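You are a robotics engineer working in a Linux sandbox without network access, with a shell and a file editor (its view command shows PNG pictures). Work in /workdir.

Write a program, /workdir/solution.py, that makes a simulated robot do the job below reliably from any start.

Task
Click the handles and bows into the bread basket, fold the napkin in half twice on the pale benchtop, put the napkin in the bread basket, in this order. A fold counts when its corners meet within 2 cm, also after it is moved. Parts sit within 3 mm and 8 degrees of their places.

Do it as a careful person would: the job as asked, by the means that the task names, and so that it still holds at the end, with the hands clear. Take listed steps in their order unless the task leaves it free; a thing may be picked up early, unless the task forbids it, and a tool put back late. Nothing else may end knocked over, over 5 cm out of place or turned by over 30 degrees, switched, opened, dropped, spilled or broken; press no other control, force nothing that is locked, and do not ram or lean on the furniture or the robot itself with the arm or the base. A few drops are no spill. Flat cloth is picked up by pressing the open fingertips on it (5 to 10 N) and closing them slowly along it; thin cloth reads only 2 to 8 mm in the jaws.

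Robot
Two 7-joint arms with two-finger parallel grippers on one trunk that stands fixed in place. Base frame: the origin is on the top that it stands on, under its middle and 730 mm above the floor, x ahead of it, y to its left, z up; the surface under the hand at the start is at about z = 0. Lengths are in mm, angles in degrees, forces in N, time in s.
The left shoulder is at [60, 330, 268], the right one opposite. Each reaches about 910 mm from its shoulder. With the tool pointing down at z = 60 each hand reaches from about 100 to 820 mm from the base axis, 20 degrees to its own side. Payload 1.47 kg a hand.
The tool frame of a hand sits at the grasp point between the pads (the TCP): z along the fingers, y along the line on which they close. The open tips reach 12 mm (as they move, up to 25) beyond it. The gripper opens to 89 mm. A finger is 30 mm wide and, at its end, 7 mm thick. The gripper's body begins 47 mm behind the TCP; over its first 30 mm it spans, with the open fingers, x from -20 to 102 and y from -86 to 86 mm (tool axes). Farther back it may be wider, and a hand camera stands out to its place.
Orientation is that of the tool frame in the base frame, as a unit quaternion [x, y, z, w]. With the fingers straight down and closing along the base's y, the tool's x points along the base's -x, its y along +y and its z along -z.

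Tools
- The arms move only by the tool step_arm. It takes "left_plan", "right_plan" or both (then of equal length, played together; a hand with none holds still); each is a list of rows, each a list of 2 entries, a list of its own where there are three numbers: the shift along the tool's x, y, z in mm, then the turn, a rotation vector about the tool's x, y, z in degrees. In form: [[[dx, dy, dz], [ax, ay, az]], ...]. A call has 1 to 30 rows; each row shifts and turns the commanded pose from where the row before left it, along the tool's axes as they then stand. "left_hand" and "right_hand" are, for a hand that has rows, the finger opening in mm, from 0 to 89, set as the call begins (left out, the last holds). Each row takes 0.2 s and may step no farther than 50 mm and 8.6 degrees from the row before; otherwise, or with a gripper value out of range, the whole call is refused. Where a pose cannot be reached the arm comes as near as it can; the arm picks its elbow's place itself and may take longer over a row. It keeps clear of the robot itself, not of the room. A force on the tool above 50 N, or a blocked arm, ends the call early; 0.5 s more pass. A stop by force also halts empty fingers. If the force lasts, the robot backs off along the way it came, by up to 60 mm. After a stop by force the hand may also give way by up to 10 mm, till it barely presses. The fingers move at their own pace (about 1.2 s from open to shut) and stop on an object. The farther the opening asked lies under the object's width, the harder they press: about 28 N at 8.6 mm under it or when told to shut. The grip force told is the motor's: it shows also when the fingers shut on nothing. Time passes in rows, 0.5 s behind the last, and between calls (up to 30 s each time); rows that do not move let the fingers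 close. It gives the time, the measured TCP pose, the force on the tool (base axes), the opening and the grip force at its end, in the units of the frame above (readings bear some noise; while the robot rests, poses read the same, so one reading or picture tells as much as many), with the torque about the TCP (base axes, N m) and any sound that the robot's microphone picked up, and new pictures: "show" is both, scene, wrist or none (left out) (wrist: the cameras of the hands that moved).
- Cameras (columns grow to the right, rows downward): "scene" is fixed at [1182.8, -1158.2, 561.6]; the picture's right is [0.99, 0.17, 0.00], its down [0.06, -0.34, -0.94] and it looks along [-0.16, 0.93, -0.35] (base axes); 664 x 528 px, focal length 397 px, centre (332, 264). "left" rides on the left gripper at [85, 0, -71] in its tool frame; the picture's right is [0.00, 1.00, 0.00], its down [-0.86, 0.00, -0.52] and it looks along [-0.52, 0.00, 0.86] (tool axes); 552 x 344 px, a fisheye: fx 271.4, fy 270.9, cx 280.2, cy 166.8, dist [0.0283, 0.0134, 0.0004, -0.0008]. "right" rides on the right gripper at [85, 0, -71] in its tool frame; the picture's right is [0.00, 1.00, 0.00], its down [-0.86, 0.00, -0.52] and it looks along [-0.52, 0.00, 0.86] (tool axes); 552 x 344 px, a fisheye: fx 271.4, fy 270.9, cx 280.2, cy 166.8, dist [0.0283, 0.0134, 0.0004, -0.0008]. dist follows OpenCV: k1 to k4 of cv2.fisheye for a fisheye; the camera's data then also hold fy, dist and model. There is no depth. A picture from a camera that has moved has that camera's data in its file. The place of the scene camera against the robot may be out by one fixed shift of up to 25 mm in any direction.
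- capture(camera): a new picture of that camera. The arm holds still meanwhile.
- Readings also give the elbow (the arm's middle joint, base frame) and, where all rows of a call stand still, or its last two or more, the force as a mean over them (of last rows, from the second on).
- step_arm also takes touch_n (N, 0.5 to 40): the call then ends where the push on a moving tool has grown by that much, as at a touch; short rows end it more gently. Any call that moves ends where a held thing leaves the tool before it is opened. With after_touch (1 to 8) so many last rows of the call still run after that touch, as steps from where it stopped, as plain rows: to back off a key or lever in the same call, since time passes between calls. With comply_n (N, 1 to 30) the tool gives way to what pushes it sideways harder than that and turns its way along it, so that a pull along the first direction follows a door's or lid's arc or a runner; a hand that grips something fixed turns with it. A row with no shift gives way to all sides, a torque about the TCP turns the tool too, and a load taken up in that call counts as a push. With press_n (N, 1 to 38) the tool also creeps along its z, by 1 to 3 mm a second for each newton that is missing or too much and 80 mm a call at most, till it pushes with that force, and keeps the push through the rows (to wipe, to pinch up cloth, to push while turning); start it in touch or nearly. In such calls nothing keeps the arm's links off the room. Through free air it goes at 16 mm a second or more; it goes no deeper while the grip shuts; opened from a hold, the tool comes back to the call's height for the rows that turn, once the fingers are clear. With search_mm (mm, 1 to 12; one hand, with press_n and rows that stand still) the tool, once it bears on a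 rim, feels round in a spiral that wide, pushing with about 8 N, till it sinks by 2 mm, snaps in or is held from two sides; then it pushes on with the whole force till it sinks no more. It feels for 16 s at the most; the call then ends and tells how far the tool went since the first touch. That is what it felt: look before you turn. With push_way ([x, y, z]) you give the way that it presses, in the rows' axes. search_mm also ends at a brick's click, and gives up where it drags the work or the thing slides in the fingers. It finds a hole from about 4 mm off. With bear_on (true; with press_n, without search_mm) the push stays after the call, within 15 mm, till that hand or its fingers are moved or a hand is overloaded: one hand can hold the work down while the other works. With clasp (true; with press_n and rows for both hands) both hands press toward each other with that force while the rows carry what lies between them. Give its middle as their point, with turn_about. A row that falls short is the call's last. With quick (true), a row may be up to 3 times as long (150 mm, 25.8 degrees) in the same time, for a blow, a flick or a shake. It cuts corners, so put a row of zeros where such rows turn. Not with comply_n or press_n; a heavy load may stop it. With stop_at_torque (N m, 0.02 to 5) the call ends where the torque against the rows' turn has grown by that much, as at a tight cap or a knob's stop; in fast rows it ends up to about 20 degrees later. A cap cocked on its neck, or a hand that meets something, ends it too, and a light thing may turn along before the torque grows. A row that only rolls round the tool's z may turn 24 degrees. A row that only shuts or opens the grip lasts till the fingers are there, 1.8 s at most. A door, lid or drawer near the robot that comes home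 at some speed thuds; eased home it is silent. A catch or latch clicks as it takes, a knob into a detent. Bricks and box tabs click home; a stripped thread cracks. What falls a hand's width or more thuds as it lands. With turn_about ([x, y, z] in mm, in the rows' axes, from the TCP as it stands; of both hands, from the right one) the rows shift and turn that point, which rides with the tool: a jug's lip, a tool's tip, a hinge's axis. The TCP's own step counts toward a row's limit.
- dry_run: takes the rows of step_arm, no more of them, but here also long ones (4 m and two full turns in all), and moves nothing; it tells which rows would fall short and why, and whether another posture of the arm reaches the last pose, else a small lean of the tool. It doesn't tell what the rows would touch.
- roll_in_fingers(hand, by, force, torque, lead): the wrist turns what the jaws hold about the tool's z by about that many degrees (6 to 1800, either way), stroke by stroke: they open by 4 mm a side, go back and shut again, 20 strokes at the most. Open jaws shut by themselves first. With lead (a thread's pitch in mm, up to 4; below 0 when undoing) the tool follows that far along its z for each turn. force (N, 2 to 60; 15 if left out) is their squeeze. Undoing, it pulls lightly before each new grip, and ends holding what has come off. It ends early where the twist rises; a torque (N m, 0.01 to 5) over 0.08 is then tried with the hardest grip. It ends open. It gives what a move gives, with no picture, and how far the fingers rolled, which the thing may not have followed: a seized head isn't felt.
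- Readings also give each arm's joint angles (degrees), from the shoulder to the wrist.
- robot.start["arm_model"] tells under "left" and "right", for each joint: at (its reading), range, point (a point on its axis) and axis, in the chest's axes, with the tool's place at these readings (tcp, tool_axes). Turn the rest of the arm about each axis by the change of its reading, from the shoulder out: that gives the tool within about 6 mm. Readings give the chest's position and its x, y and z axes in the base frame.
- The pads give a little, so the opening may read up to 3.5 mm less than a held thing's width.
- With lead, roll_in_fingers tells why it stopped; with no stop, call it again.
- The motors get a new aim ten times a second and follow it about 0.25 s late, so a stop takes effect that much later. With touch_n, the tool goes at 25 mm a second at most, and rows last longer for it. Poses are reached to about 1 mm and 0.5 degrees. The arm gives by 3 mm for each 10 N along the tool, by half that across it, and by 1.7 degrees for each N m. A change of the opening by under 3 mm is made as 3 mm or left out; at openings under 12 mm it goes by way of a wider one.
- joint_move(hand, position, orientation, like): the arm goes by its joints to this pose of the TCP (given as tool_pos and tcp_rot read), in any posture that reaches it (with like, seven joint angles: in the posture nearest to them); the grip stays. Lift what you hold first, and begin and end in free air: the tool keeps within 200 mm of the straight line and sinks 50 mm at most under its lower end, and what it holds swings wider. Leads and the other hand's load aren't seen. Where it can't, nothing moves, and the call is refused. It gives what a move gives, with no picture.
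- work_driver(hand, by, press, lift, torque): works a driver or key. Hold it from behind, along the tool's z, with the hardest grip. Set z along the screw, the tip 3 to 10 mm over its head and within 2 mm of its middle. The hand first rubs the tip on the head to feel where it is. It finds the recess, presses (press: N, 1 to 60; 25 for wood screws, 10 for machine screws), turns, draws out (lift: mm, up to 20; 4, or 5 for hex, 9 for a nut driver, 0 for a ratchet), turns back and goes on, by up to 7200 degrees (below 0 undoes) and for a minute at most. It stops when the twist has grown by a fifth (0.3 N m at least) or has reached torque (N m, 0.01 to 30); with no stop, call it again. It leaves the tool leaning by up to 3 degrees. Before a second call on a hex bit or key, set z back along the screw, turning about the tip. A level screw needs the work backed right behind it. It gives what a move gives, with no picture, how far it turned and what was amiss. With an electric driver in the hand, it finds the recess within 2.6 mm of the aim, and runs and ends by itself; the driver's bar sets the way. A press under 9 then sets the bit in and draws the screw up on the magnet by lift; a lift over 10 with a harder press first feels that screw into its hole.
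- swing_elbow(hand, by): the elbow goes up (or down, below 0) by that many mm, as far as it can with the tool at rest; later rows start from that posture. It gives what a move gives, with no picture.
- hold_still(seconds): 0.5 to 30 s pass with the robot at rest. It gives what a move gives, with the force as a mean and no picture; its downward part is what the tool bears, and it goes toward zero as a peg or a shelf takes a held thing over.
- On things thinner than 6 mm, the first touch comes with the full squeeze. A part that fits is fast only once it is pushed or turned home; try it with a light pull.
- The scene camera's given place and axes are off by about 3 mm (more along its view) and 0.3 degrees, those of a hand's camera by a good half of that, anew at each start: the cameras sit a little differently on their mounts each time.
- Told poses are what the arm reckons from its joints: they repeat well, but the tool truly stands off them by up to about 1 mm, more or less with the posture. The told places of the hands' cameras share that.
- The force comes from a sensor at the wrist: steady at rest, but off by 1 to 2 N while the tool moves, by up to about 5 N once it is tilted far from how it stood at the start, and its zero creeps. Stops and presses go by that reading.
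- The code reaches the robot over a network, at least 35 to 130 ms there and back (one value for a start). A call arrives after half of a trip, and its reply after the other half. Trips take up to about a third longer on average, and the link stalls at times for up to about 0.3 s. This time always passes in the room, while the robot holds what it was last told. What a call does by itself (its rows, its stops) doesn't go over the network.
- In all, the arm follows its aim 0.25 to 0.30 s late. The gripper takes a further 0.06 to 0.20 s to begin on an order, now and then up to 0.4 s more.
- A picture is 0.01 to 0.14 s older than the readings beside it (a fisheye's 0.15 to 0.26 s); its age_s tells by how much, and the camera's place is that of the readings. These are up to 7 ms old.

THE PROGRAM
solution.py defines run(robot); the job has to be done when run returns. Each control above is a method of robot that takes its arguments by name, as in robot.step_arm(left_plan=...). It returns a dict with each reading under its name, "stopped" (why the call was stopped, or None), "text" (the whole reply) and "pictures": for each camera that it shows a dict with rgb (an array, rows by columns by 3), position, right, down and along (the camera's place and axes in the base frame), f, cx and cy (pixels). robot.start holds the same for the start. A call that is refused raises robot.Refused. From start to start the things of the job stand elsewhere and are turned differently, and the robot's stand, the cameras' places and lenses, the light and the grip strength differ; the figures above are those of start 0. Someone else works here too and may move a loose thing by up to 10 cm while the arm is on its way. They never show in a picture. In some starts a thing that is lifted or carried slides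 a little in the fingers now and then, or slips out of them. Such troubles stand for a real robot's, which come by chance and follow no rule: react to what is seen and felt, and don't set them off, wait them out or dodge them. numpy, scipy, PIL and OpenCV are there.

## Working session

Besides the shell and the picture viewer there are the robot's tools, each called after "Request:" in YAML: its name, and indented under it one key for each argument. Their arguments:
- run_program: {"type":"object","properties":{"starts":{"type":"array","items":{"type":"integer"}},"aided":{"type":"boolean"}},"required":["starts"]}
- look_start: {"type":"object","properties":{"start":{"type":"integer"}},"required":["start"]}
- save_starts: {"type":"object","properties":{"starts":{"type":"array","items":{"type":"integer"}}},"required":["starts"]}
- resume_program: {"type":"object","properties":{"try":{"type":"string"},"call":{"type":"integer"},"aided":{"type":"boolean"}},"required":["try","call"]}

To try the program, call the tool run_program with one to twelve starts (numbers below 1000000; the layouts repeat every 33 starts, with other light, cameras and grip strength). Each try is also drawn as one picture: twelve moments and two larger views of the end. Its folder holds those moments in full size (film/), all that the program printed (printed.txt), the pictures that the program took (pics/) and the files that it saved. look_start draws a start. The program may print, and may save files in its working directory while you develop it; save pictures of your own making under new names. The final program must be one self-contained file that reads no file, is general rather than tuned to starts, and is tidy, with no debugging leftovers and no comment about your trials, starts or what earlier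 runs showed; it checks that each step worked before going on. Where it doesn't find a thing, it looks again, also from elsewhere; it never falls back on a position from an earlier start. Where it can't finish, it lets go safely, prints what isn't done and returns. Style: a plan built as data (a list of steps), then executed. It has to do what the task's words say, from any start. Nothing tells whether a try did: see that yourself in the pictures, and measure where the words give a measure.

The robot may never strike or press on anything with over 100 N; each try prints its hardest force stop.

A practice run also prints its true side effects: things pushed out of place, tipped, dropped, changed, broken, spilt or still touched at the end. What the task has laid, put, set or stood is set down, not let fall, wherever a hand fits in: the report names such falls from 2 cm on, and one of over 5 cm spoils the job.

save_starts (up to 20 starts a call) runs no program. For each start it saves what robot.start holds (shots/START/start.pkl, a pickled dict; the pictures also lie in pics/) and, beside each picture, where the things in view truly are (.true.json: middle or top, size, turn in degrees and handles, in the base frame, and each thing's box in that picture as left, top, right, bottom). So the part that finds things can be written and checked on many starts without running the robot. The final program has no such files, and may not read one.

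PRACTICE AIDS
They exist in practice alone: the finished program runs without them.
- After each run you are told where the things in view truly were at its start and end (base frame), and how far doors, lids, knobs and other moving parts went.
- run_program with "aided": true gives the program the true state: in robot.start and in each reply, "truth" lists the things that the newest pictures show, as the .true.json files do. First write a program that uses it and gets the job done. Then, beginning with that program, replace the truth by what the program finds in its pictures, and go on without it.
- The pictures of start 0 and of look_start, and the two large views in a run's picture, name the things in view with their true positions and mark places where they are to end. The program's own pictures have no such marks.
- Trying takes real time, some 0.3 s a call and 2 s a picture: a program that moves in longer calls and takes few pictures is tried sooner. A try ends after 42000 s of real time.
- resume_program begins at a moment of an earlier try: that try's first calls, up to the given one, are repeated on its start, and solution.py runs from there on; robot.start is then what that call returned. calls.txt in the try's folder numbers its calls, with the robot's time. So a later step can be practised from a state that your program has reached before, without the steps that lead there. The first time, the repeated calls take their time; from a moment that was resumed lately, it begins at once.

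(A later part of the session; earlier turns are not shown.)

```bash
cd /workdir && cat dev/plog.py dev/plog2.py dev/g7.py dev/g6.py; cat dev/dbg.py | head -60; cat dev/ts.py; ls runs | tail -30; du -sh runs; ls runs/121_start125
```

```text
# ---- dev logging for real-scene runs
import sys
TRUTH={}
def _see(self,arm):
    r=self.robot.capture(camera=arm.name); self.truth=r.get('truth') or []; self.pic=r['pictures'][arm.name]
    for n in {t['name'] for t in self.truth}: TRUTH[n]=[t for t in self.truth if t['name']==n]
    LOG.append(dict(tag=TAG[0],pic=self.pic,truth=self.truth,t=self.reply['t'],bench=tuple(self.bench) if self.bench else None,o=arm.opening,arm=arm.name,tool=tuple(arm.pose),mount=tuple(arm.mount)))
    return View(self.pic,arm.opening,arm.mount)
Rig.see=_see; TAG=['']; OUT={}
def I(v): return str(np.round(v).astype(int).tolist()).replace(' ','')
def F(v): return str(np.round(np.asarray(v,float),1).tolist()).replace(' ','')
def err(name,pose,period=360):
    ts=[t for t in TRUTH.get(name,[]) if 'centre' in t]
    if not ts: return '?'
    t=min(ts,key=lambda t:apart(t['centre'],pose.p)); return F(pose.to_own(t['centre'])[:2])+'y%.1f'%wrap(t['yaw']-heading(pose.R[:,0]),period)
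def berr(b):
    ts=TRUTH.get('twine bow',[])
    if not ts: return '?'
    c=b.to_base([0,0,-9.5]); t=min(ts,key=lambda t:norm(t['centre']-c))
    return 't%.0f(%d) d%s y%.0f'%(tilt(b.R[:,2]),t['tilt'],F(t['centre']-c),wrap(t['yaw']-heading(b.R[:,0]),180))
CALLS=[]
class Recorder:
    def __init__(self,robot): self.robot,self.start,self.Refused=robot,robot.start,robot.Refused
    def __getattr__(self,name):
        def f(**a):
            try: r=getattr(self.robot,name)(**a)
            except self.Refused as e: CALLS.append((name,a,str(e))); raise
            CALLS.append((name,a,r)); return r
        return f
def logged(fn):
    def run(robot):
        out=sys.stdout; sys.stdout=open('log.txt','w',buffering=1); t0=time.process_time()
        for t in robot.start.get('truth') or []: TRUTH.setdefault(t['name'],[]).append(t)
        try: guarded(fn)(Recorder(robot))
        finally:
            print('cpu %.0f'%(time.process_time()-t0)); pickle.dump(LOG,open('log.pkl','wb')); pickle.dump(OUT,open('out.pkl','wb')); pickle.dump((robot.start,CALLS),open('calls.pkl','wb')); sys.stdout=out
    return run
def lam(P): return tilt(-P.R[:,2])*np.sign(-P.R[2,0])
def after(cls,name,fn):
    old=getattr(cls,name)
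    def new(self,*a,**k):
        TAG[0]=name; r=old(self,*a,**k)
        try: fn(self,r,*a,**k)
        except Exception as e: print('logerr',name,repr(e))
        return r
    setattr(cls,name,new)
def T(W): return '%.0f'%W.rig.reply['t']
def herr(h):
    ts=TRUTH.get('rope handle',[]); c=h.to_base([0,0,21.5]); t=min(ts,key=lambda t:norm(t['centre']-c))
    return 't%.0f(%d) d%s y%.0f at%s'%(tilt(h.R[:,2]),t['tilt'],F(t['centre']-c),wrap(t['yaw']+90-heading(h.R[:,0]),180),I(t['centre']))
def gname(g): return [k for k in ('BY_TOP','BY_FOOT','BY_LOOPS','BY_STEM','BY_ROPE') if globals()[k] is g][0][3:].lower()
after(PartsWork,'take',lambda W,part,parts,seat:print(' ',T(W),'take',gname(W.grip),W.arm.name[0],'l%.0f'%lam(W.arm.pose),'hold',I([W.held.to_base(W.grip.point)[0],24-W.held.to_base(W.grip.point)[2]]),'o',W.arm.opening,berr(part) if W.kind is not HANDLE else herr(part) if W.grip is not BY_TOP else '','firm'*int(W.firm)))
_m=PartsWork.measure
def measure(W):
    h=W.held; TAG[0]='measure'; _m(W)
    try:
        if W.grip is BY_LOOPS: LOG[-1].update(prior=tuple(h),held=tuple(W.held)); print('   measure',F(W.held.p-h.p),berr(W.arm.pose.carrying(W.held)),'firm'*int(W.firm))
    except Exception as e: print('logerr measure',repr(e))
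PartsWork.measure=measure
after(PartsWork,'approach',lambda W,r,arm,pose,back,**k:print('    approach l%.0f short %.1f'%(lam(pose),r),'t%.0f'%tilt(arm.pose.carrying(W.held).R[:,2]) if W.arm else '') if abs(r)>1.5 or 'beyond' in k else None)
after(PartsWork,'lay',lambda W,r,*st:print('   laid',W.laid and I(W.rig.bench.to_own(W.laid[0])[:2])))
_f=PartsWork.feel_in
def feel_in(W,pose,seat):
    g=W.rig.glide; Z=[]; axes=(W.scene.basket.R@seat.place.R).T[:2]
    def glide(arm,*p,**k):
        r=g(arm,*p,**k)
        if k.get('touch_n')==4: Z.append(np.r_[axes@(arm.pose.p-pose.p),arm.pose.p[2]-pose.p[2]])
        return r
    W.rig.glide=glide
    try: return _f(W,pose,seat)
    finally:
        del W.rig.glide; OUT.setdefault('dabs',[]).append((seat.name,Z))
        try: print('   dabs',T(W),len(Z),' '.join(F(z) for z in Z[:2]+Z[2:][-3:]),'o',W.arm.opening,'basket',err('bread basket',W.scene.basket))
        except Exception as e: print('logerr dabs',repr(e))
PartsWork.feel_in=feel_in
after(PartsWork,'press',lambda W,r,arm,*p:print('   pressed',p[-1],T(W),W.rig.snapped,'dz %.1f'%(arm.pose.carrying(W.held).p[2]-46) if W.arm else 'z %.0f'%arm.pose.p[2]))
def tyaw(b):
    t=min(TRUTH['twine bow'],key=lambda t:apart(t['centre'],b.p)); return 'Y%d'%wrap(t['yaw']-[k for k in TRUTH['bread basket'] if 'centre' in k][0]['yaw'],180)
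after(Scene,'look_at_bows',lambda S,r,place,d:print('   see',[berr(b)+' '+(tyaw(b) if place[2]>50 else '') for b in r]) if d!=200 or place[2]>50 else None)
after(PartsWork,'straighten',lambda W,r,b:print('   straightened',T(W)))
after(Scene,'fallen_handle_near',lambda S,r,place,d,*a:print('   fallen',d,herr(r)) if d<300 else None)
_sw=Rig.swing_to
def swing_to(R,arm,pose,*o):
    try: _sw(R,arm,pose,*o)
    except Setback as e: print('   sw',e,np.degrees(arm.joints).round().tolist()); raise
Rig.swing_to=swing_to
def report(sc):
    TAG[0]='end'; sc.find_basket(); b=[t for t in TRUTH['bread basket'] if 'centre' in t][0]; K=level(at_height(b['centre'],0),b['yaw'])
    print('END',T(sc),'basket',I(sc.rig.bench.to_own(K.p)[:2]),round(wrap(b['yaw']-sc.yaw)),[I(K.to_own(t['centre']))+'y%dt%d'%(wrap(t['yaw']-b['yaw'],180),t['tilt']) for t in sc.rig.truth if t['name'] in('rope handle','twine bow')])

_c2=Rig.call; LIMIT=[1300]
def _lim(self,control,**a):
    if self.reply['t']>LIMIT[0]: LIMIT[0]=1e9; raise TimeoutError('limit')
    return _c2(self,control,**a)
Rig.call=_lim

_c3=Rig.call
def _ref(self,control,**a):
    try: return _c3(self,control,**a)
    except Setback as e: raise
Rig.call=_ref
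def variants(N,seed):
    rig=N.rig; count=itertools.count(seed); rnd=np.random.default_rng(seed)
    def slow(grips):
        rig.play({arm:[STILL] for arm in grips},opening=46)
        rig.glide_all({arm:[pose.lifted_to(tip_depth(46)-8)] for arm,pose in grips.items()},stride=5,touch_n=4)
        rig.play({arm:[STILL]*4 for arm in grips},press_n=12)
        for w in (42,38,34,30,25,20,14,0): rig.play({arm:[STILL] for arm in grips},opening=w,press_n=12)
        rig.glide_all({arm:[pose.lifted_to(arm.pose.p[2]+11)] for arm,pose in grips.items()})
    V=dict(B=lambda g:(N.gather(g,40,to=14,push=15),N.gather(g,44,push=15)),C=lambda g:(N.gather(g,40,to=14,push=28),N.gather(g,44,push=28)),D=slow,
           E=lambda g:N.gather(g,44,push=20),F=lambda g:N.gather(g,69,push=20),G=lambda g:(N.gather(g,64,to=30,push=12),N.gather(g,44,push=12)))
    def both(grips):
        v='BCDEFG'[next(count)%6]; V[v](grips); A,B=sorted(grips,key=lambda a:rig.bench.to_own(grips[a].p)[1]); print('  VAR',v,A.opening,B.opening,'t%.0f'%rig.reply['t'])
    N.pinch_both_layers=both
    def gate(front):
        a,b=front.opening,rig.other(front).opening; ok=1.4<b<6.5 and (3.5<=a<6.5 or 2.9<a<3.5 and rnd.random()<0.4); print('  GATE',ok); return ok
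    N.has_both_layers=gate
def truegap(rig):
    for l in LOG[::-1]:
        t=find(l['truth'],'napkin')
        if t: return max(gaps(np.array(t[0]['own_corners'])))
@logged
def run(robot):
    global N_
    rig=Rig(robot); sc=Scene(rig); W=PartsWork(sc); N=N_=NapkinWork(sc); napkin_log(N); plan=make_plan(sc,W,N); LIMIT[0]=900
    try: execute(rig,plan[:6]); report(sc)
    except TimeoutError: print('PARTS TIMEOUT'); W.let_go()
    TAG[0]='v'; t0=rig.reply['t']; LIMIT[0]=t0+END; print('NAPKIN',t0,ints(rig.bench.to_own([a.base for a in rig.arms])))
    variants(N,int(round(abs(robot.start['left_tool_pos'][0])*10+robot.start['right_tool_pos'][0]*10)))
    spread,f1,f2,basket=plan[6:]
    def check2():
        try: N.check_square(); ok=True
        except Setback as e: print('  check:',e); ok=False
        TAG[0]='corner'
        with contextlib.suppress(Setback): rig.look(N.loose_corners()[0].p+20*way(N.loose+180),200,CLOSE_UP)
        TAG[0]='v'; g=truegap(rig); print('  FOLD2',g,ok,'t%.0f n%d'%(rig.reply['t'],len(LOG)))
        if g>19 or rig.reply['t']-t0<TRANSFER: raise Setback('again')
    def check3():
        try: N.check_in_basket(); ok=True
        except Setback as e: print('  check:',e); ok=False
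        TAG[0]='corner'
        with contextlib.suppress(Setback): rig.look(N.loose_corners()[0].p+20*way(N.loose+180),220,CLOSE_UP)
        TAG[0]='v'; print('  BASKET',truegap(rig),ok,'t%.0f n%d'%(rig.reply['t'],len(LOG))); raise Setback('again')
    print('LEFT',[s.goal for s in execute(rig,[spread,f1._replace(tries=30),f2._replace(check=check2,tries=30),basket._replace(check=check3,tries=9)])])
END,TRANSFER=1450,750
@logged
def run(robot):
    global N_
    rig=Rig(robot); sc=Scene(rig); W=PartsWork(sc); N=N_=NapkinWork(sc); napkin_log(N); plan=make_plan(sc,W,N); LIMIT[0]=900
    try: execute(rig,plan[:6]); report(sc)
    except TimeoutError: print('PARTS TIMEOUT'); W.let_go()
    print('NAPKIN'); TAG[0]='v'; LIMIT[0]=rig.reply['t']+NAPTIME
    print('LEFT',[s.goal for s in execute(rig,plan[6:])])
NAPTIME=1100
# ---- dev helpers
import pickle, time
np.set_printoptions(precision=1,suppress=True,linewidth=170)
def extra(l):
    return [x[:200] for x in l['text'].split('\n') if not x.startswith(('left_','right_','t:','chest')) and 'joints allow' not in x and 'stops so far' not in x]
def say(arm,tag=''):
    l=arm.rig.reply
    print(tag,arm.name[0],'t',l['t'],'p',arm.pose.p,'F',arm.force,'o',arm.opening,'g',arm.read('gripper_force'),extra(l) or '')
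def true_bench(truth):
    t=[t for t in truth if t['name']=='pale benchtop'][0]
    f=level(t['top'],t['yaw']); return level(f.to_base([0,-400,0]),t['yaw'])
def find(truth,name): return [t for t in truth if t['name']==name]
def true_basket(truth):
    t=[t for t in truth if t['name']=='bread basket' and 'centre' in t][0]
    return level(at_height(t['centre'],0),t['yaw'])
def nap(rig,cam='scene',tag='',quiet=False):
    for c in [cam,'scene','right','left']:
        T=rig.robot.capture(camera=c)['truth']; t=find(T,'napkin')
        if t: break
    t=t[0]; c=np.array(t['own_corners'])
    if not quiet: print('  NAP',tag,rig.bench.to_own(c).round().astype(int).tolist(),'open',t['lies_open'],'top',t['top_z'],'sides',norm(c-np.roll(c,-1,0)).round().astype(int).tolist())
    return c
def lookdown(rig,target,h=430,arms=None,alone=True):
    best=None
    for arm in arms or rig.arms:
        for y in range(0,360,30):
            R=pointing(y,-31); c=np.array([target[0],target[1],h])+way(y)*h*0.25
            P=Pose(c-R@[85,0,-71],R); s=arm.strain(P)
            if best is None or s<best[0]: best=(s,arm,P)
    rig.travel(best[1],best[2],alone=alone); return best[1]
MODEL={'left': {'at': [27.25, 6.54, 11.41, 88.71, -1.3, 84.89, -141.3], 'range': [[-175.0, 175.0], [-116.0, 118.0], [-175.0, 175.0], [-3.0, 181.0], [-175.0, 175.0], [-95.0, 178.0], [-175.0, 175.0]], 'point': [[60.0, 330.0, 0.0], [60.0, 330.0, 0.0], [89.7, 314.7, 291.1], [130.4, 282.1, 285.3], [403.1, 65.8, 331.9], [403.1, 65.8, 331.9], [462.4, 18.3, 234.9]], 'axis': [[0.0, 0.0, -1.0], [0.4579, 0.889, 0.0], [-0.1012, 0.0521, -0.9935], [0.6235, 0.7815, -0.0225], [-0.7773, 0.6227, 0.0892], [0.6252, 0.7804, 0.0], [0.0001, -0.0001, 1.0]], 'slides': [False, False, False, False, False, False, False], 'tcp': [462.4, 18.3, 85.1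], 'tool_axes': [[-1.0, 0.0, 0.0001], [0.0, 1.0, 0.0001], [-0.0001, 0.0001, -1.0]]}, 'right': {'at': [-62.59, -25.86, 42.03, 118.72, 17.11, 81.45, 153.72], 'range': [[-175.0, 175.0], [-116.0, 118.0], [-175.0, 175.0], [-3.0, 181.0], [-175.0, 175.0], [-95.0, 178.0], [-175.0, 175.0]], 'point': [[60.0, -330.0, 0.0], [60.0, -330.0, 0.0], [1.2, -216.5, 263.7], [48.5, -231.5, 280.7], [372.5, -365.2, 303.2], [372.5, -365.2, 303.2], [440.7, -398.8, 206.2]], 'axis': [[0.0, 0.0, 1.0], [0.8878, 0.4603, 0.0], [-0.2008, 0.3873, 0.8998], [0.3821, 0.8767, -0.2921], [0.8876, -0.4362, -0.1482], [0.4409, 0.8975, -0.0011], [0.0, -0.0012, -1.0]], 'slides': [False, False, False, False, False, False, False], 'tcp': [440.7, -399.0, 56.4], 'tool_axes': [[-1.0, -0.0021, 0.0], [-0.0021, 1.0, -0.0012], [0.0, -0.0012, -1.0]]}}
def resumed(robot,bench=None):
    robot.start.setdefault('arm_model',MODEL)
    if 'left_tool_pos' not in robot.start:
        r=robot.hold_still(seconds=0.5); r.pop('pictures',None); robot.start.update(r)
    rig=Rig(robot)
    T=sum([robot.capture(camera=c)['truth'] for c in ('scene','left','right')],[]) if bench is None else None
    rig.bench=true_bench(T) if bench is None else level(level(bench[:2]+[0],bench[2]).to_base([0,-400,0]),bench[2])
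    return rig
LOG=[]
def hook(rig):
    cap=rig.robot.capture
    def see(arm):
        r=cap(camera=arm.name); rig.truth=r.get('truth'); rig.pic=r['pictures'][arm.name]; return View(rig.pic)
    rig.see=see
def keep(rig,tag,**kw):
    LOG.append(dict(tag=tag,pic=rig.pic,truth=rig.truth,t=rig.reply['t'],bench=tuple(rig.bench),**kw)); pickle.dump(LOG,open('log.pkl','wb'))
def tc(rig,tag=None):
    t=find(rig.truth,'napkin')[0]; c=np.array(t['own_corners'])
    if tag: print('  NAP',tag,rig.bench.to_own(c).round().astype(int).tolist(),t['lies_open'],'top',t['top_z'],'sides',norm(c-np.roll(c,-1,0)).round().astype(int).tolist())
    return c
_call=Rig.call; QUIET=False
def _loud(self,control,**a):
    r=_call(self,control,**a)
    if r['stopped'] and not (a.get('touch_n') and 'as was asked' in str(r['stopped'])) and 'it sank and bears' not in str(r['stopped']) and not (QUIET and 'left the tool' in r['stopped']): print('   !!',control,r['t'],r['stopped'][:150])
    return r
Rig.call=_loud
def guarded(fn):
    def run(robot):
        try: fn(robot)
class TrueScene:
    def __init__(self,rig,T,handles=False):
        self.rig=rig; self.basket=true_basket(T) if any('centre' in t for t in find(T,'bread basket')) else rig.bench.carrying(level([310,215,0],0)); b=find(T,'handle board'); self.board=level(at_height(b[0]['centre'],0),b[0]['yaw']) if b else rig.bench.carrying(level([-320,160,0],0))
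        self.napkin_at=np.array(find(T,'napkin')[0]['centre'],float) if find(T,'napkin') else rig.bench.to_base([0,330,0]); self.yaw=heading(rig.bench.R[:,0]); self.area=rig.bench
        k=self.basket
        self.boxes=[Box(self.board.lifted_to(11),(130,60,11))]+[Box(k.carrying(level(turn([0,0,a])@[117.5,0,23],a)),(7.5,125,23)) for a in(0,90,180,270)]
        self.boxes+=[Box(k.carrying(level([x,0,73],0)),(7,47,28)) for x in(-117.5,117.5)]+[Box(k.carrying(level([0,117.5,54],0)),(95,11,9))]
        rig.boxes=self.boxes
    def forget_heap(self): pass
    def find_basket(self): pass
    def places(self,*f): return [at_height(p,0) for p in f]+list(self.rig.bench.to_base(LOOKOUTS))
    def basket_gap(self,p): return np.abs(self.basket.to_own(p)[...,:2]).max(-1)-125
def fullstart(robot):
    rig=Rig(robot); T=robot.start['truth']; rig.bench=true_bench(T); import sys; sys.stdout=open('log.txt','w',buffering=1)
    cap=robot.capture
    def see(arm):
        r=cap(camera=arm.name); rig.truth=r.get('truth'); rig.pic=r['pictures'][arm.name]; keep(rig,'v',o=arm.opening); return View(rig.pic,arm.opening)
    rig.see=see
    return rig,TrueScene(rig,T)
def which(rig,p):
    if not find(rig.truth,"napkin"): return "?"
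    c=tc(rig); d=apart(c,p); return f'c{d.argmin()}:{d.min():.0f}'
def rescene(robot,bench=(559,36,135)):
    robot.start.setdefault('arm_model',MODEL); r=robot.hold_still(seconds=0.5); r.pop('pictures',None); robot.start.update(r)
    rig=Rig(robot); B=rig.bench=level([*bench[:2],0],bench[2]); k=B.to_base([310,215,23])
    T=[dict(name='bread basket',centre=k,yaw=bench[2])]; cap=robot.capture
    def see(arm):
        r=cap(camera=arm.name); rig.truth=r.get('truth'); rig.pic=r['pictures'][arm.name]; keep(rig,'v',o=arm.opening); return View(rig.pic,arm.opening)
    rig.see=see
    return rig,TrueScene(rig,T)
def c4(rig,tag,cam='right'):
    for c in (cam,'scene'):
        r=rig.robot.capture(camera=c); t=find(r['truth'],'napkin')
        if t: break
    c=rig.bench.to_own(np.array(t[0]['own_corners'])); d=norm(c[:,None]-c)
    print(f'  {tag:8s}',str(c.round().astype(int).tolist()).replace(' ',''),'max %.0f'%d.max(),[a.opening for a in rig.arms if not a.parked])
    return c
118_start131
118_start136
118_start146
118_start150
118_start162
119_start108
119_start112
119_start113
119_start116
119_start117
119_start118
119_start119
119_start122
119_start125
119_start129
119_start132
119_start136
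120_start4
121_start112
121_start125
121_start129
121_start136
121_start146
121_start149
121_start150
121_start152
121_start155
121_start158
121_start160
121_start163
2.1G	runs
calls.txt
film.png
log.txt
out.pkl
printed.txt
solution.py
```

```bash
cd /workdir && ls -la runs/*/*.pkl | awk '{print $5, $9}' | grep -E "11[6-9]_|12[0-9]_" | grep -v out.pkl; sed -n 60,80p dev/dbg.py; cat dev/nlog.py; nproc; df -h . | tail -1
```

```text
38888718 runs/116_start103/log.pkl
39462659 runs/116_start113/log.pkl
37174860 runs/116_start118/log.pkl
34315707 runs/116_start119/log.pkl
34310707 runs/116_start129/log.pkl
34318457 runs/116_start99/log.pkl
2380681 runs/117_start103/calls.pkl
5 runs/117_start103/log.pkl
2302611 runs/117_start113/calls.pkl
5 runs/117_start113/log.pkl
2355519 runs/117_start117/calls.pkl
5 runs/117_start117/log.pkl
2424733 runs/117_start119/calls.pkl
5 runs/117_start119/log.pkl
13851753 runs/118_start100/calls.pkl
11439186 runs/118_start100/log.pkl
13849526 runs/118_start105/calls.pkl
11438307 runs/118_start105/log.pkl
15070956 runs/118_start107/calls.pkl
12581918 runs/118_start107/log.pkl
13859500 runs/118_start110/calls.pkl
11439769 runs/118_start110/log.pkl
13845622 runs/118_start111/calls.pkl
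11438635 runs/118_start111/log.pkl
13840641 runs/118_start127/calls.pkl
11438448 runs/118_start127/log.pkl
13869408 runs/118_start150/calls.pkl
11437193 runs/118_start150/log.pkl
        try: fn(robot)
        except Exception as e:
            import traceback; print('EXC',repr(e)[:200],[(f.name,f.lineno) for f in traceback.extract_tb(e.__traceback__)[1:]])
    return run
def cs(rig,tag,cam='left'):
    for c in (cam,'scene'):
        r=rig.robot.capture(camera=c); t=find(r['truth'],'napkin')
        if t: break
    c=rig.bench.to_own(np.array(t[0]['own_corners']))
    print(f'  {tag:8s}',str(c.round().astype(int).tolist()).replace(' ',''),'tips',[str(rig.bench.to_own(a.pose.to_base([0,0,25])).round().astype(int).tolist()).replace(' ','')+f'o{a.opening}' for a in rig.arms if not a.parked])
    return c
def gaps(c):
    d=norm(c[:,None]-c); return d[np.triu_indices(4,1)].round().astype(int).tolist()
def wrapm(obj,name,after=None,before=None):
    f=getattr(obj,name)
    def g(*a,**k):
        if before: before(*a,**k)
        r=f(*a,**k)
        if after: after(r,*a,**k)
        return r
    setattr(obj,name,g)
def ints(x): return str(np.round(x).astype(int).tolist()).replace(' ','')
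def napkin_log(N):
    rig=N.rig; G=globals()
    def tru():
        try: c=tc(rig); return f"t{rig.reply['t']:.0f} n{len(LOG)} "+ints(rig.bench.to_own(c))+' d'+ints(gaps(c))
        except IndexError: return 'not in truth'
    wrapm(N,'look',lambda r,*a: print('  NAP',tru(),'area %.2f'%(N.cloth.area/NAPKIN**2),'rect',ints(N.cloth.rectangle(N.scene.yaw)[1])))
    ag=G['agreeing']
    def lag(*a):
        cs=ag(*a); print('   seen',[(which(rig,c.p),round(float(c.score),2)) for c in cs],(h:=front_hem(N.cloth,cs,N.scene.yaw)) and (round(apart(h[0].p,h[1].p)),bool(is_neat(h)),bool(flat_behind(N.cloth,h)))); return cs
    G['agreeing']=lag
    wrapm(N,'gather',lambda r,g,w,to=0,push=7: print('   pinch',w,[(a.name[0],which(rig,p.p),ints(rig.bench.to_own(p.p)[:2]),a.opening) for a,p in g.items()]))
    wrapm(N,'take_pair',lambda h,*k,**kw: print('   pair span %.0f'%h.span,list(h.facings.values()),[a.opening for a in rig.arms]))
    wrapm(N,'hang',lambda *k: print('   hung span %.0f'%apart(N.left.pose.p,N.right.pose.p),[a.opening for a in rig.arms],'t%.0f'%rig.reply['t']))
    for nm in('draw_out','draw_aside','dangle','hang_by_hem','hang_by_pair','hang_on','put_down','peel','hang_by_side','smooth'): wrapm(N,nm,lambda *k,nm=nm: print('   ==',nm))
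    wrapm(N,'draw_taut',lambda h,h0,*k,**kw: print('   taut %.0f>%.0f'%(h0.span,h.span),[a.opening for a in rig.arms]))
    wrapm(N,'let_go',None,lambda arms,*k,**kw: print('   let go',[(a.name[0],a.opening,round(tilt(-a.pose.R[:,2]))) for a in arms]))
    def snap(tag,arm):
        rig.see(arm); print('   '+tag,tru())
    def lay(paths,pause):
        N.carry({arm: path[:pause] for arm, path in paths.items()}, stride=15)
        rig.play({arm: [STILL] * 3 for arm in paths}); snap('hanging',list(paths)[0])
        N.carry({arm: path[pause:] for arm, path in paths.items()}, stride=15); snap('landed',list(paths)[0])
        N.let_go(list(paths))
    N.lay=lay
class TimeUp(Exception): pass
def limit(rig,t):
    call=rig.call
    def c(control,**a):
        if rig.reply['t']>t: raise TimeUp()
        return call(control,**a)
    rig.call=c
def lead(N):
    def both(grips):
        rig=N.rig; A,B=sorted(grips,key=lambda a:rig.bench.to_own(grips[a].p)[1])
        N.gather(grips,40,to=14)
        rig.play({B:[STILL]*4},press_n=7); rig.wait(B,1,opening=0,press_n=7); rig.glide(B,grips[B].lifted_to(44),stride=8)
        N.gather({A:grips[A]},44); print('   lead',B.opening)
    N.pinch_both_layers=both
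def lenient(step):
    def check():
        try: step.check()
        except Setback as e:
            print('  check:',e)
            if 'measures' in str(e) and step.goal.endswith('half') and max(N_.cloth.rectangle(N_.scene.yaw)[1]-[340,195])>0: raise
    return step._replace(check=check)
2
/dev/vda        252G  3.7G   78G   5% /
```

```bash
cd /workdir && for s in 125 155; do echo "== $s"; awk '/^NAPKIN/{exit} {print}' runs/121_start$s/log.txt | cut -c1-190 | head -70; done
```

```text
== 125
done: find the things on the bench
  97 take top r l40 hold [0,13] o 8.7  firm
    approach l40 short 5.8 t0
   dabs 466 120 [-0.1,0.5,6.2] [1.6,-0.9,5.7] [-7.1,-0.6,13.4] [1.1,-6.3,13.7] [-12.7,2.5,13.5] o 10.8 basket [1.8,-0.8]y0.1
setback (click in the left handle): the left handle does not go into its holes
    approach l0 short -8.3 t40
   laid [-320,360]
   fallen 230 t93(93) d[0.8,0.1,0.6] y1 at[566,-510,7]
  532 take foot r l-43 hold [-11,2] o 11.2 t93(93) d[0.8,0.1,0.6] y1 at[566,-510,7] firm
    approach l50 short 8.4 t0
   dabs 567 5 [0.1,-1.1,7.2] [1.2,0.7,7.9] [-1.0,-0.7,8.3] [1.0,-1.2,4.6] [1.1,-1.8,3.2] o 13.9 basket [1.5,1.1]y-0.2
    approach l14 short 3.9 
   pressed 38 594 False z 131
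setback (click in the left handle): the left handle has not clicked
    approach l14 short 4.4 
   pressed 38 620 False z 131
setback (click in the left handle): the left handle has not clicked
    approach l14 short 4.9 
   pressed 38 642 False z 131
setback (click in the left handle): the left handle has not clicked
    approach l14 short 5.0 
   pressed 38 676 False z 131
setback (click in the left handle): the left handle has not clicked
    approach l14 short 4.7 
   pressed 38 706 False z 131
setback (click in the left handle): the left handle has not clicked
    approach l14 short 4.7 
   !! step_arm 731.0 stopped in row 10 (right hand): the force on the tool passed its limit at 136 N (the readings are from after the stop); the commanded pose is now the 
   pressed 38 733 False z 118
setback (click in the left handle): the left handle has not clicked
    approach l14 short -6.2 
setback (click in the left handle): the left handle has not clicked
PARTS TIMEOUT
== 155
done: find the things on the bench
  100 take top r l40 hold [0,13] o 9.0  firm
    approach l40 short 18.9 t0
   dabs 406 100 [-0.1,0.1,19.4] [-1.6,-0.3,18.8] [0.1,5.4,13.8] [1.1,-5.8,13.6] [-7.0,4.5,7.0] o 9.4 basket [1.1,0.1]y-0.3
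   pressed 25 411 False dz -21.7
    approach l40 short -6.3 t0
   dabs 420 0  o 9.4 basket [1.1,0.1]y-0.3
setback (click in the left handle): the left handle does not go into its holes
    approach l-14 short 3.1 t54
   laid [-240,360]
   fallen 230 t93(93) d[-1.0,-0.5,0.6] y0 at[480,-359,7]
  494 take foot l l-43 hold [-10,3] o 11.7 t93(93) d[-1.0,-0.5,0.6] y0 at[480,-359,7] firm
    approach l50 short 9.7 t0
   dabs 536 2 [0.1,0.2,7.9] [0.1,-0.5,3.5] o 13.7 basket [-0.7,1.4]y-0.6
    approach l28 short -6.4 
setback (click in the left handle): the left handle has not clicked
setback (click in the left handle): the fallen handle is nowhere to be seen
  765 take top r l40 hold [-1,13] o 9.0  firm
    approach l40 short 26.6 t0
   dabs 857 26 [-0.1,-0.1,27.9] [2.0,0.7,26.0] [2.5,-4.1,23.2] [2.6,-4.6,22.9] [2.9,-4.4,20.2] o 9.4 basket [-0.1,0.8]y-0.3
   pressed 25 861 False dz 15.3
    approach l40 short -0.8 t0
   dabs 902 8 [-0.6,-0.1,-0.7] [0.9,-0.1,-1.3] [-0.1,0.5,-1.4] [0.4,2.0,-3.6] [-1.6,0.7,-4.3] o 9.4 basket [-0.1,0.8]y-0.3
PARTS TIMEOUT
    approach l-14 short -3.6 t54
   laid [-240,360]
```

```bash
cd /workdir && for s in 146 160 136; do echo "== $s"; awk '/^NAPKIN/{exit} {print}' runs/121_start$s/log.txt | cut -c1-190 | head -50; done
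```

```text
== 146
done: find the things on the bench
  99 take top r l0 hold [0,12] o 8.4  firm
    approach l-0 short -1.6 t0
   dabs 127 2 [-0.1,-0.2,-1.7] [1.5,0.4,-8.6] o 10.5 basket [0.3,1.1]y0.2
   pressed 25 132 True dz -12.1
done: click in the left handle
  157 take top r l0 hold [0,13] o 8.8  firm
setback (click in the right handle): the handle has slipped
    approach l-14 short -53.9 t13
   laid []
   fallen 230 t93(93) d[0.8,0.5,0.6] y-1 at[89,-760,7]
  254 take foot r l-43 hold [-10,2] o 11.1 t93(93) d[0.8,0.5,0.6] y-1 at[89,-760,7] firm
   !! step_arm 263.0 stopped in row 4 (right hand): the held thing left the tool; the commanded pose is now the measured one
setback (click in the right handle): the handle has slipped
    approach l-14 short -79.7 t64
   laid []
   fallen 230 t93(93) d[0.2,-0.7,1.0] y1 at[176,112,12]
    approach l-43 short 16.2 
setback (click in the right handle): the fingers met something on their way to the handle
   fallen 230 t93(93) d[-0.2,0.8,1.8] y-0 at[176,112,12]
  391 take foot r l-3 hold [0,1] o 12.0 t93(93) d[-0.2,0.8,1.8] y-0 at[176,112,12] 
    approach l-3 short -3.3 t93
   laid [80,120]
   fallen 230 t93(93) d[1.4,-0.2,0.6] y-0 at[342,-125,7]
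  459 take foot r l-43 hold [-11,3] o 11.1 t93(93) d[1.4,-0.2,0.6] y-0 at[342,-125,7] firm
    approach l50 short 10.3 t0
   dabs 537 20 [0.2,0.2,9.0] [-1.1,-0.7,10.2] [-0.6,1.7,9.2] [0.6,-1.2,9.7] [1.6,0.7,3.6] o 14.5 basket [0.0,1.7]y-0.1
    approach l0 short 5.9 
   pressed 38 573 False z 121
setback (click in the right handle): the right handle has not clicked
    approach l0 short -4.7 
setback (click in the right handle): the right handle has not clicked
setback (click in the right handle): the fallen handle is nowhere to be seen
setback (click in the right handle): the fallen handle is nowhere to be seen
setback (click in the right handle): the fingers missed the handle
PARTS TIMEOUT
== 160
done: find the things on the bench
  96 take top r l40 hold [0,13] o 8.6  firm
    approach l40 short 9.2 t0
   dabs 128 1 [-0.6,0.2,2.1] o 10.8 basket [0.7,-0.2]y-0.2
   pressed 25 132 True dz -0.1
done: click in the left handle
  156 take top r l-0 hold [-1,13] o 8.6  firm
    approach l-0 short 9.2 t0
   dabs 186 4 [-0.2,0.7,8.1] [-0.0,-0.7,9.0] [0.8,0.3,9.1] [-1.1,0.5,2.1] o 10.8 basket [0.1,-2.1]y-0.5
   pressed 25 190 False dz 1.1
    approach l0 short 10.7 t0
   dabs 513 120 [-0.6,-0.3,10.8] [1.8,-0.2,10.9] [7.4,1.2,9.5] [6.9,2.4,9.7] [7.3,1.1,9.9] o 10.8 basket [0.1,-2.1]y-0.5
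setback (click in the right handle): the right handle does not go into its holes
    approach l0 short -8.7 t0
   laid [-280,360]
   fallen 230 t93(93) d[0.0,0.6,0.6] y1 at[516,-383,7]
  574 take foot r l-43 hold [-10,1] o 11.5 t93(93) d[0.0,0.6,0.6] y1 at[516,-383,7] firm
    approach l50 short 8.2 t0
   dabs 600 1 [0.2,-0.6,1.0] o 14.0 basket [1.1,-0.8]y0.2
    approach l0 short -0.3 
   pressed 38 627 True z 123
done: click in the right handle
   see []
  672 take loops r l-21 hold [-7,4] o 37.4 t49(52) d[0.5,0.7,1.2] y-0 firm
   measure [0.4,-0.1,0.8] t53(53) d[0.6,0.7,0.5] y-0 firm
   measure [0.3,0.0,0.4] t23(22) d[0.2,0.9,0.5] y-0 firm
    approach l35 short 7.7 t0
   dabs 699 3 [-0.1,-0.7,6.9] [0.9,0.4,7.5] [-0.9,0.7,1.0] o 46.8 basket [-0.4,-1.3]y0.1
   see ['t0(0) d[-1.7,-0.4,-0.2] y0 Y-1']
    approach l0 short -1.2 
   pressed 38 746 True z 86
done: click in the left bow
  785 take loops r l-50 hold [-12,3] o 37.4 t90(90) d[-1.7,-0.7,0.7] y1 firm
   measure [-0.1,0.4,0.2] t92(90) d[0.4,1.1,-0.1] y1 firm
   measure [0.2,-0.4,0.3] t44(43) d[-0.5,0.3,0.7] y1 firm
    approach l41 short 8.6 t1
   dabs 805 1 [-0.1,0.1,1.2] o 46.8 basket [1.3,0.3]y0.2
   see ['t0(0) d[0.3,0.8,0.0] y-0 Y-4']
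   straightened 851
   see ['t0(0) d[0.1,0.3,0.1] y0 Y0']
    approach l14 short -0.7 
   pressed 38 887 True z 89
done: click in the middle bow
PARTS TIMEOUT
== 136
done: find the things on the bench
  91 take top r l0 hold [0,13] o 8.7  firm
    approach l0 short 9.3 t0
   dabs 116 2 [0.5,0.5,6.4] [0.2,0.6,2.4] o 10.8 basket [-0.3,-0.7]y-0.1
   pressed 25 120 True dz -0.3
done: click in the left handle
  149 take top r l-0 hold [0,12] o 8.7  firm
   !! step_arm 163.4 stopped in row 1 (right hand): the held thing left the tool; the commanded pose is now the measured one
   dabs 163 0  o 0.0 basket [0.4,-0.1]y-0.1
setback (click in the right handle): the right hand did not get to its place: stopped in row 1 (right hand): the held thing left the tool; the commanded pose is now the measured one
    approach l-28 short -40.5 t28
   laid []
setback (click in the right handle): the fallen handle is nowhere to be seen
setback (click in the right handle): the fallen handle is nowhere to be seen
   fallen 230 t90(0) d[-30.7,792.0,55.8] y-36 at[354,306,68]
setback (click in the right handle): no hand gets at the handle
PARTS TIMEOUT
```

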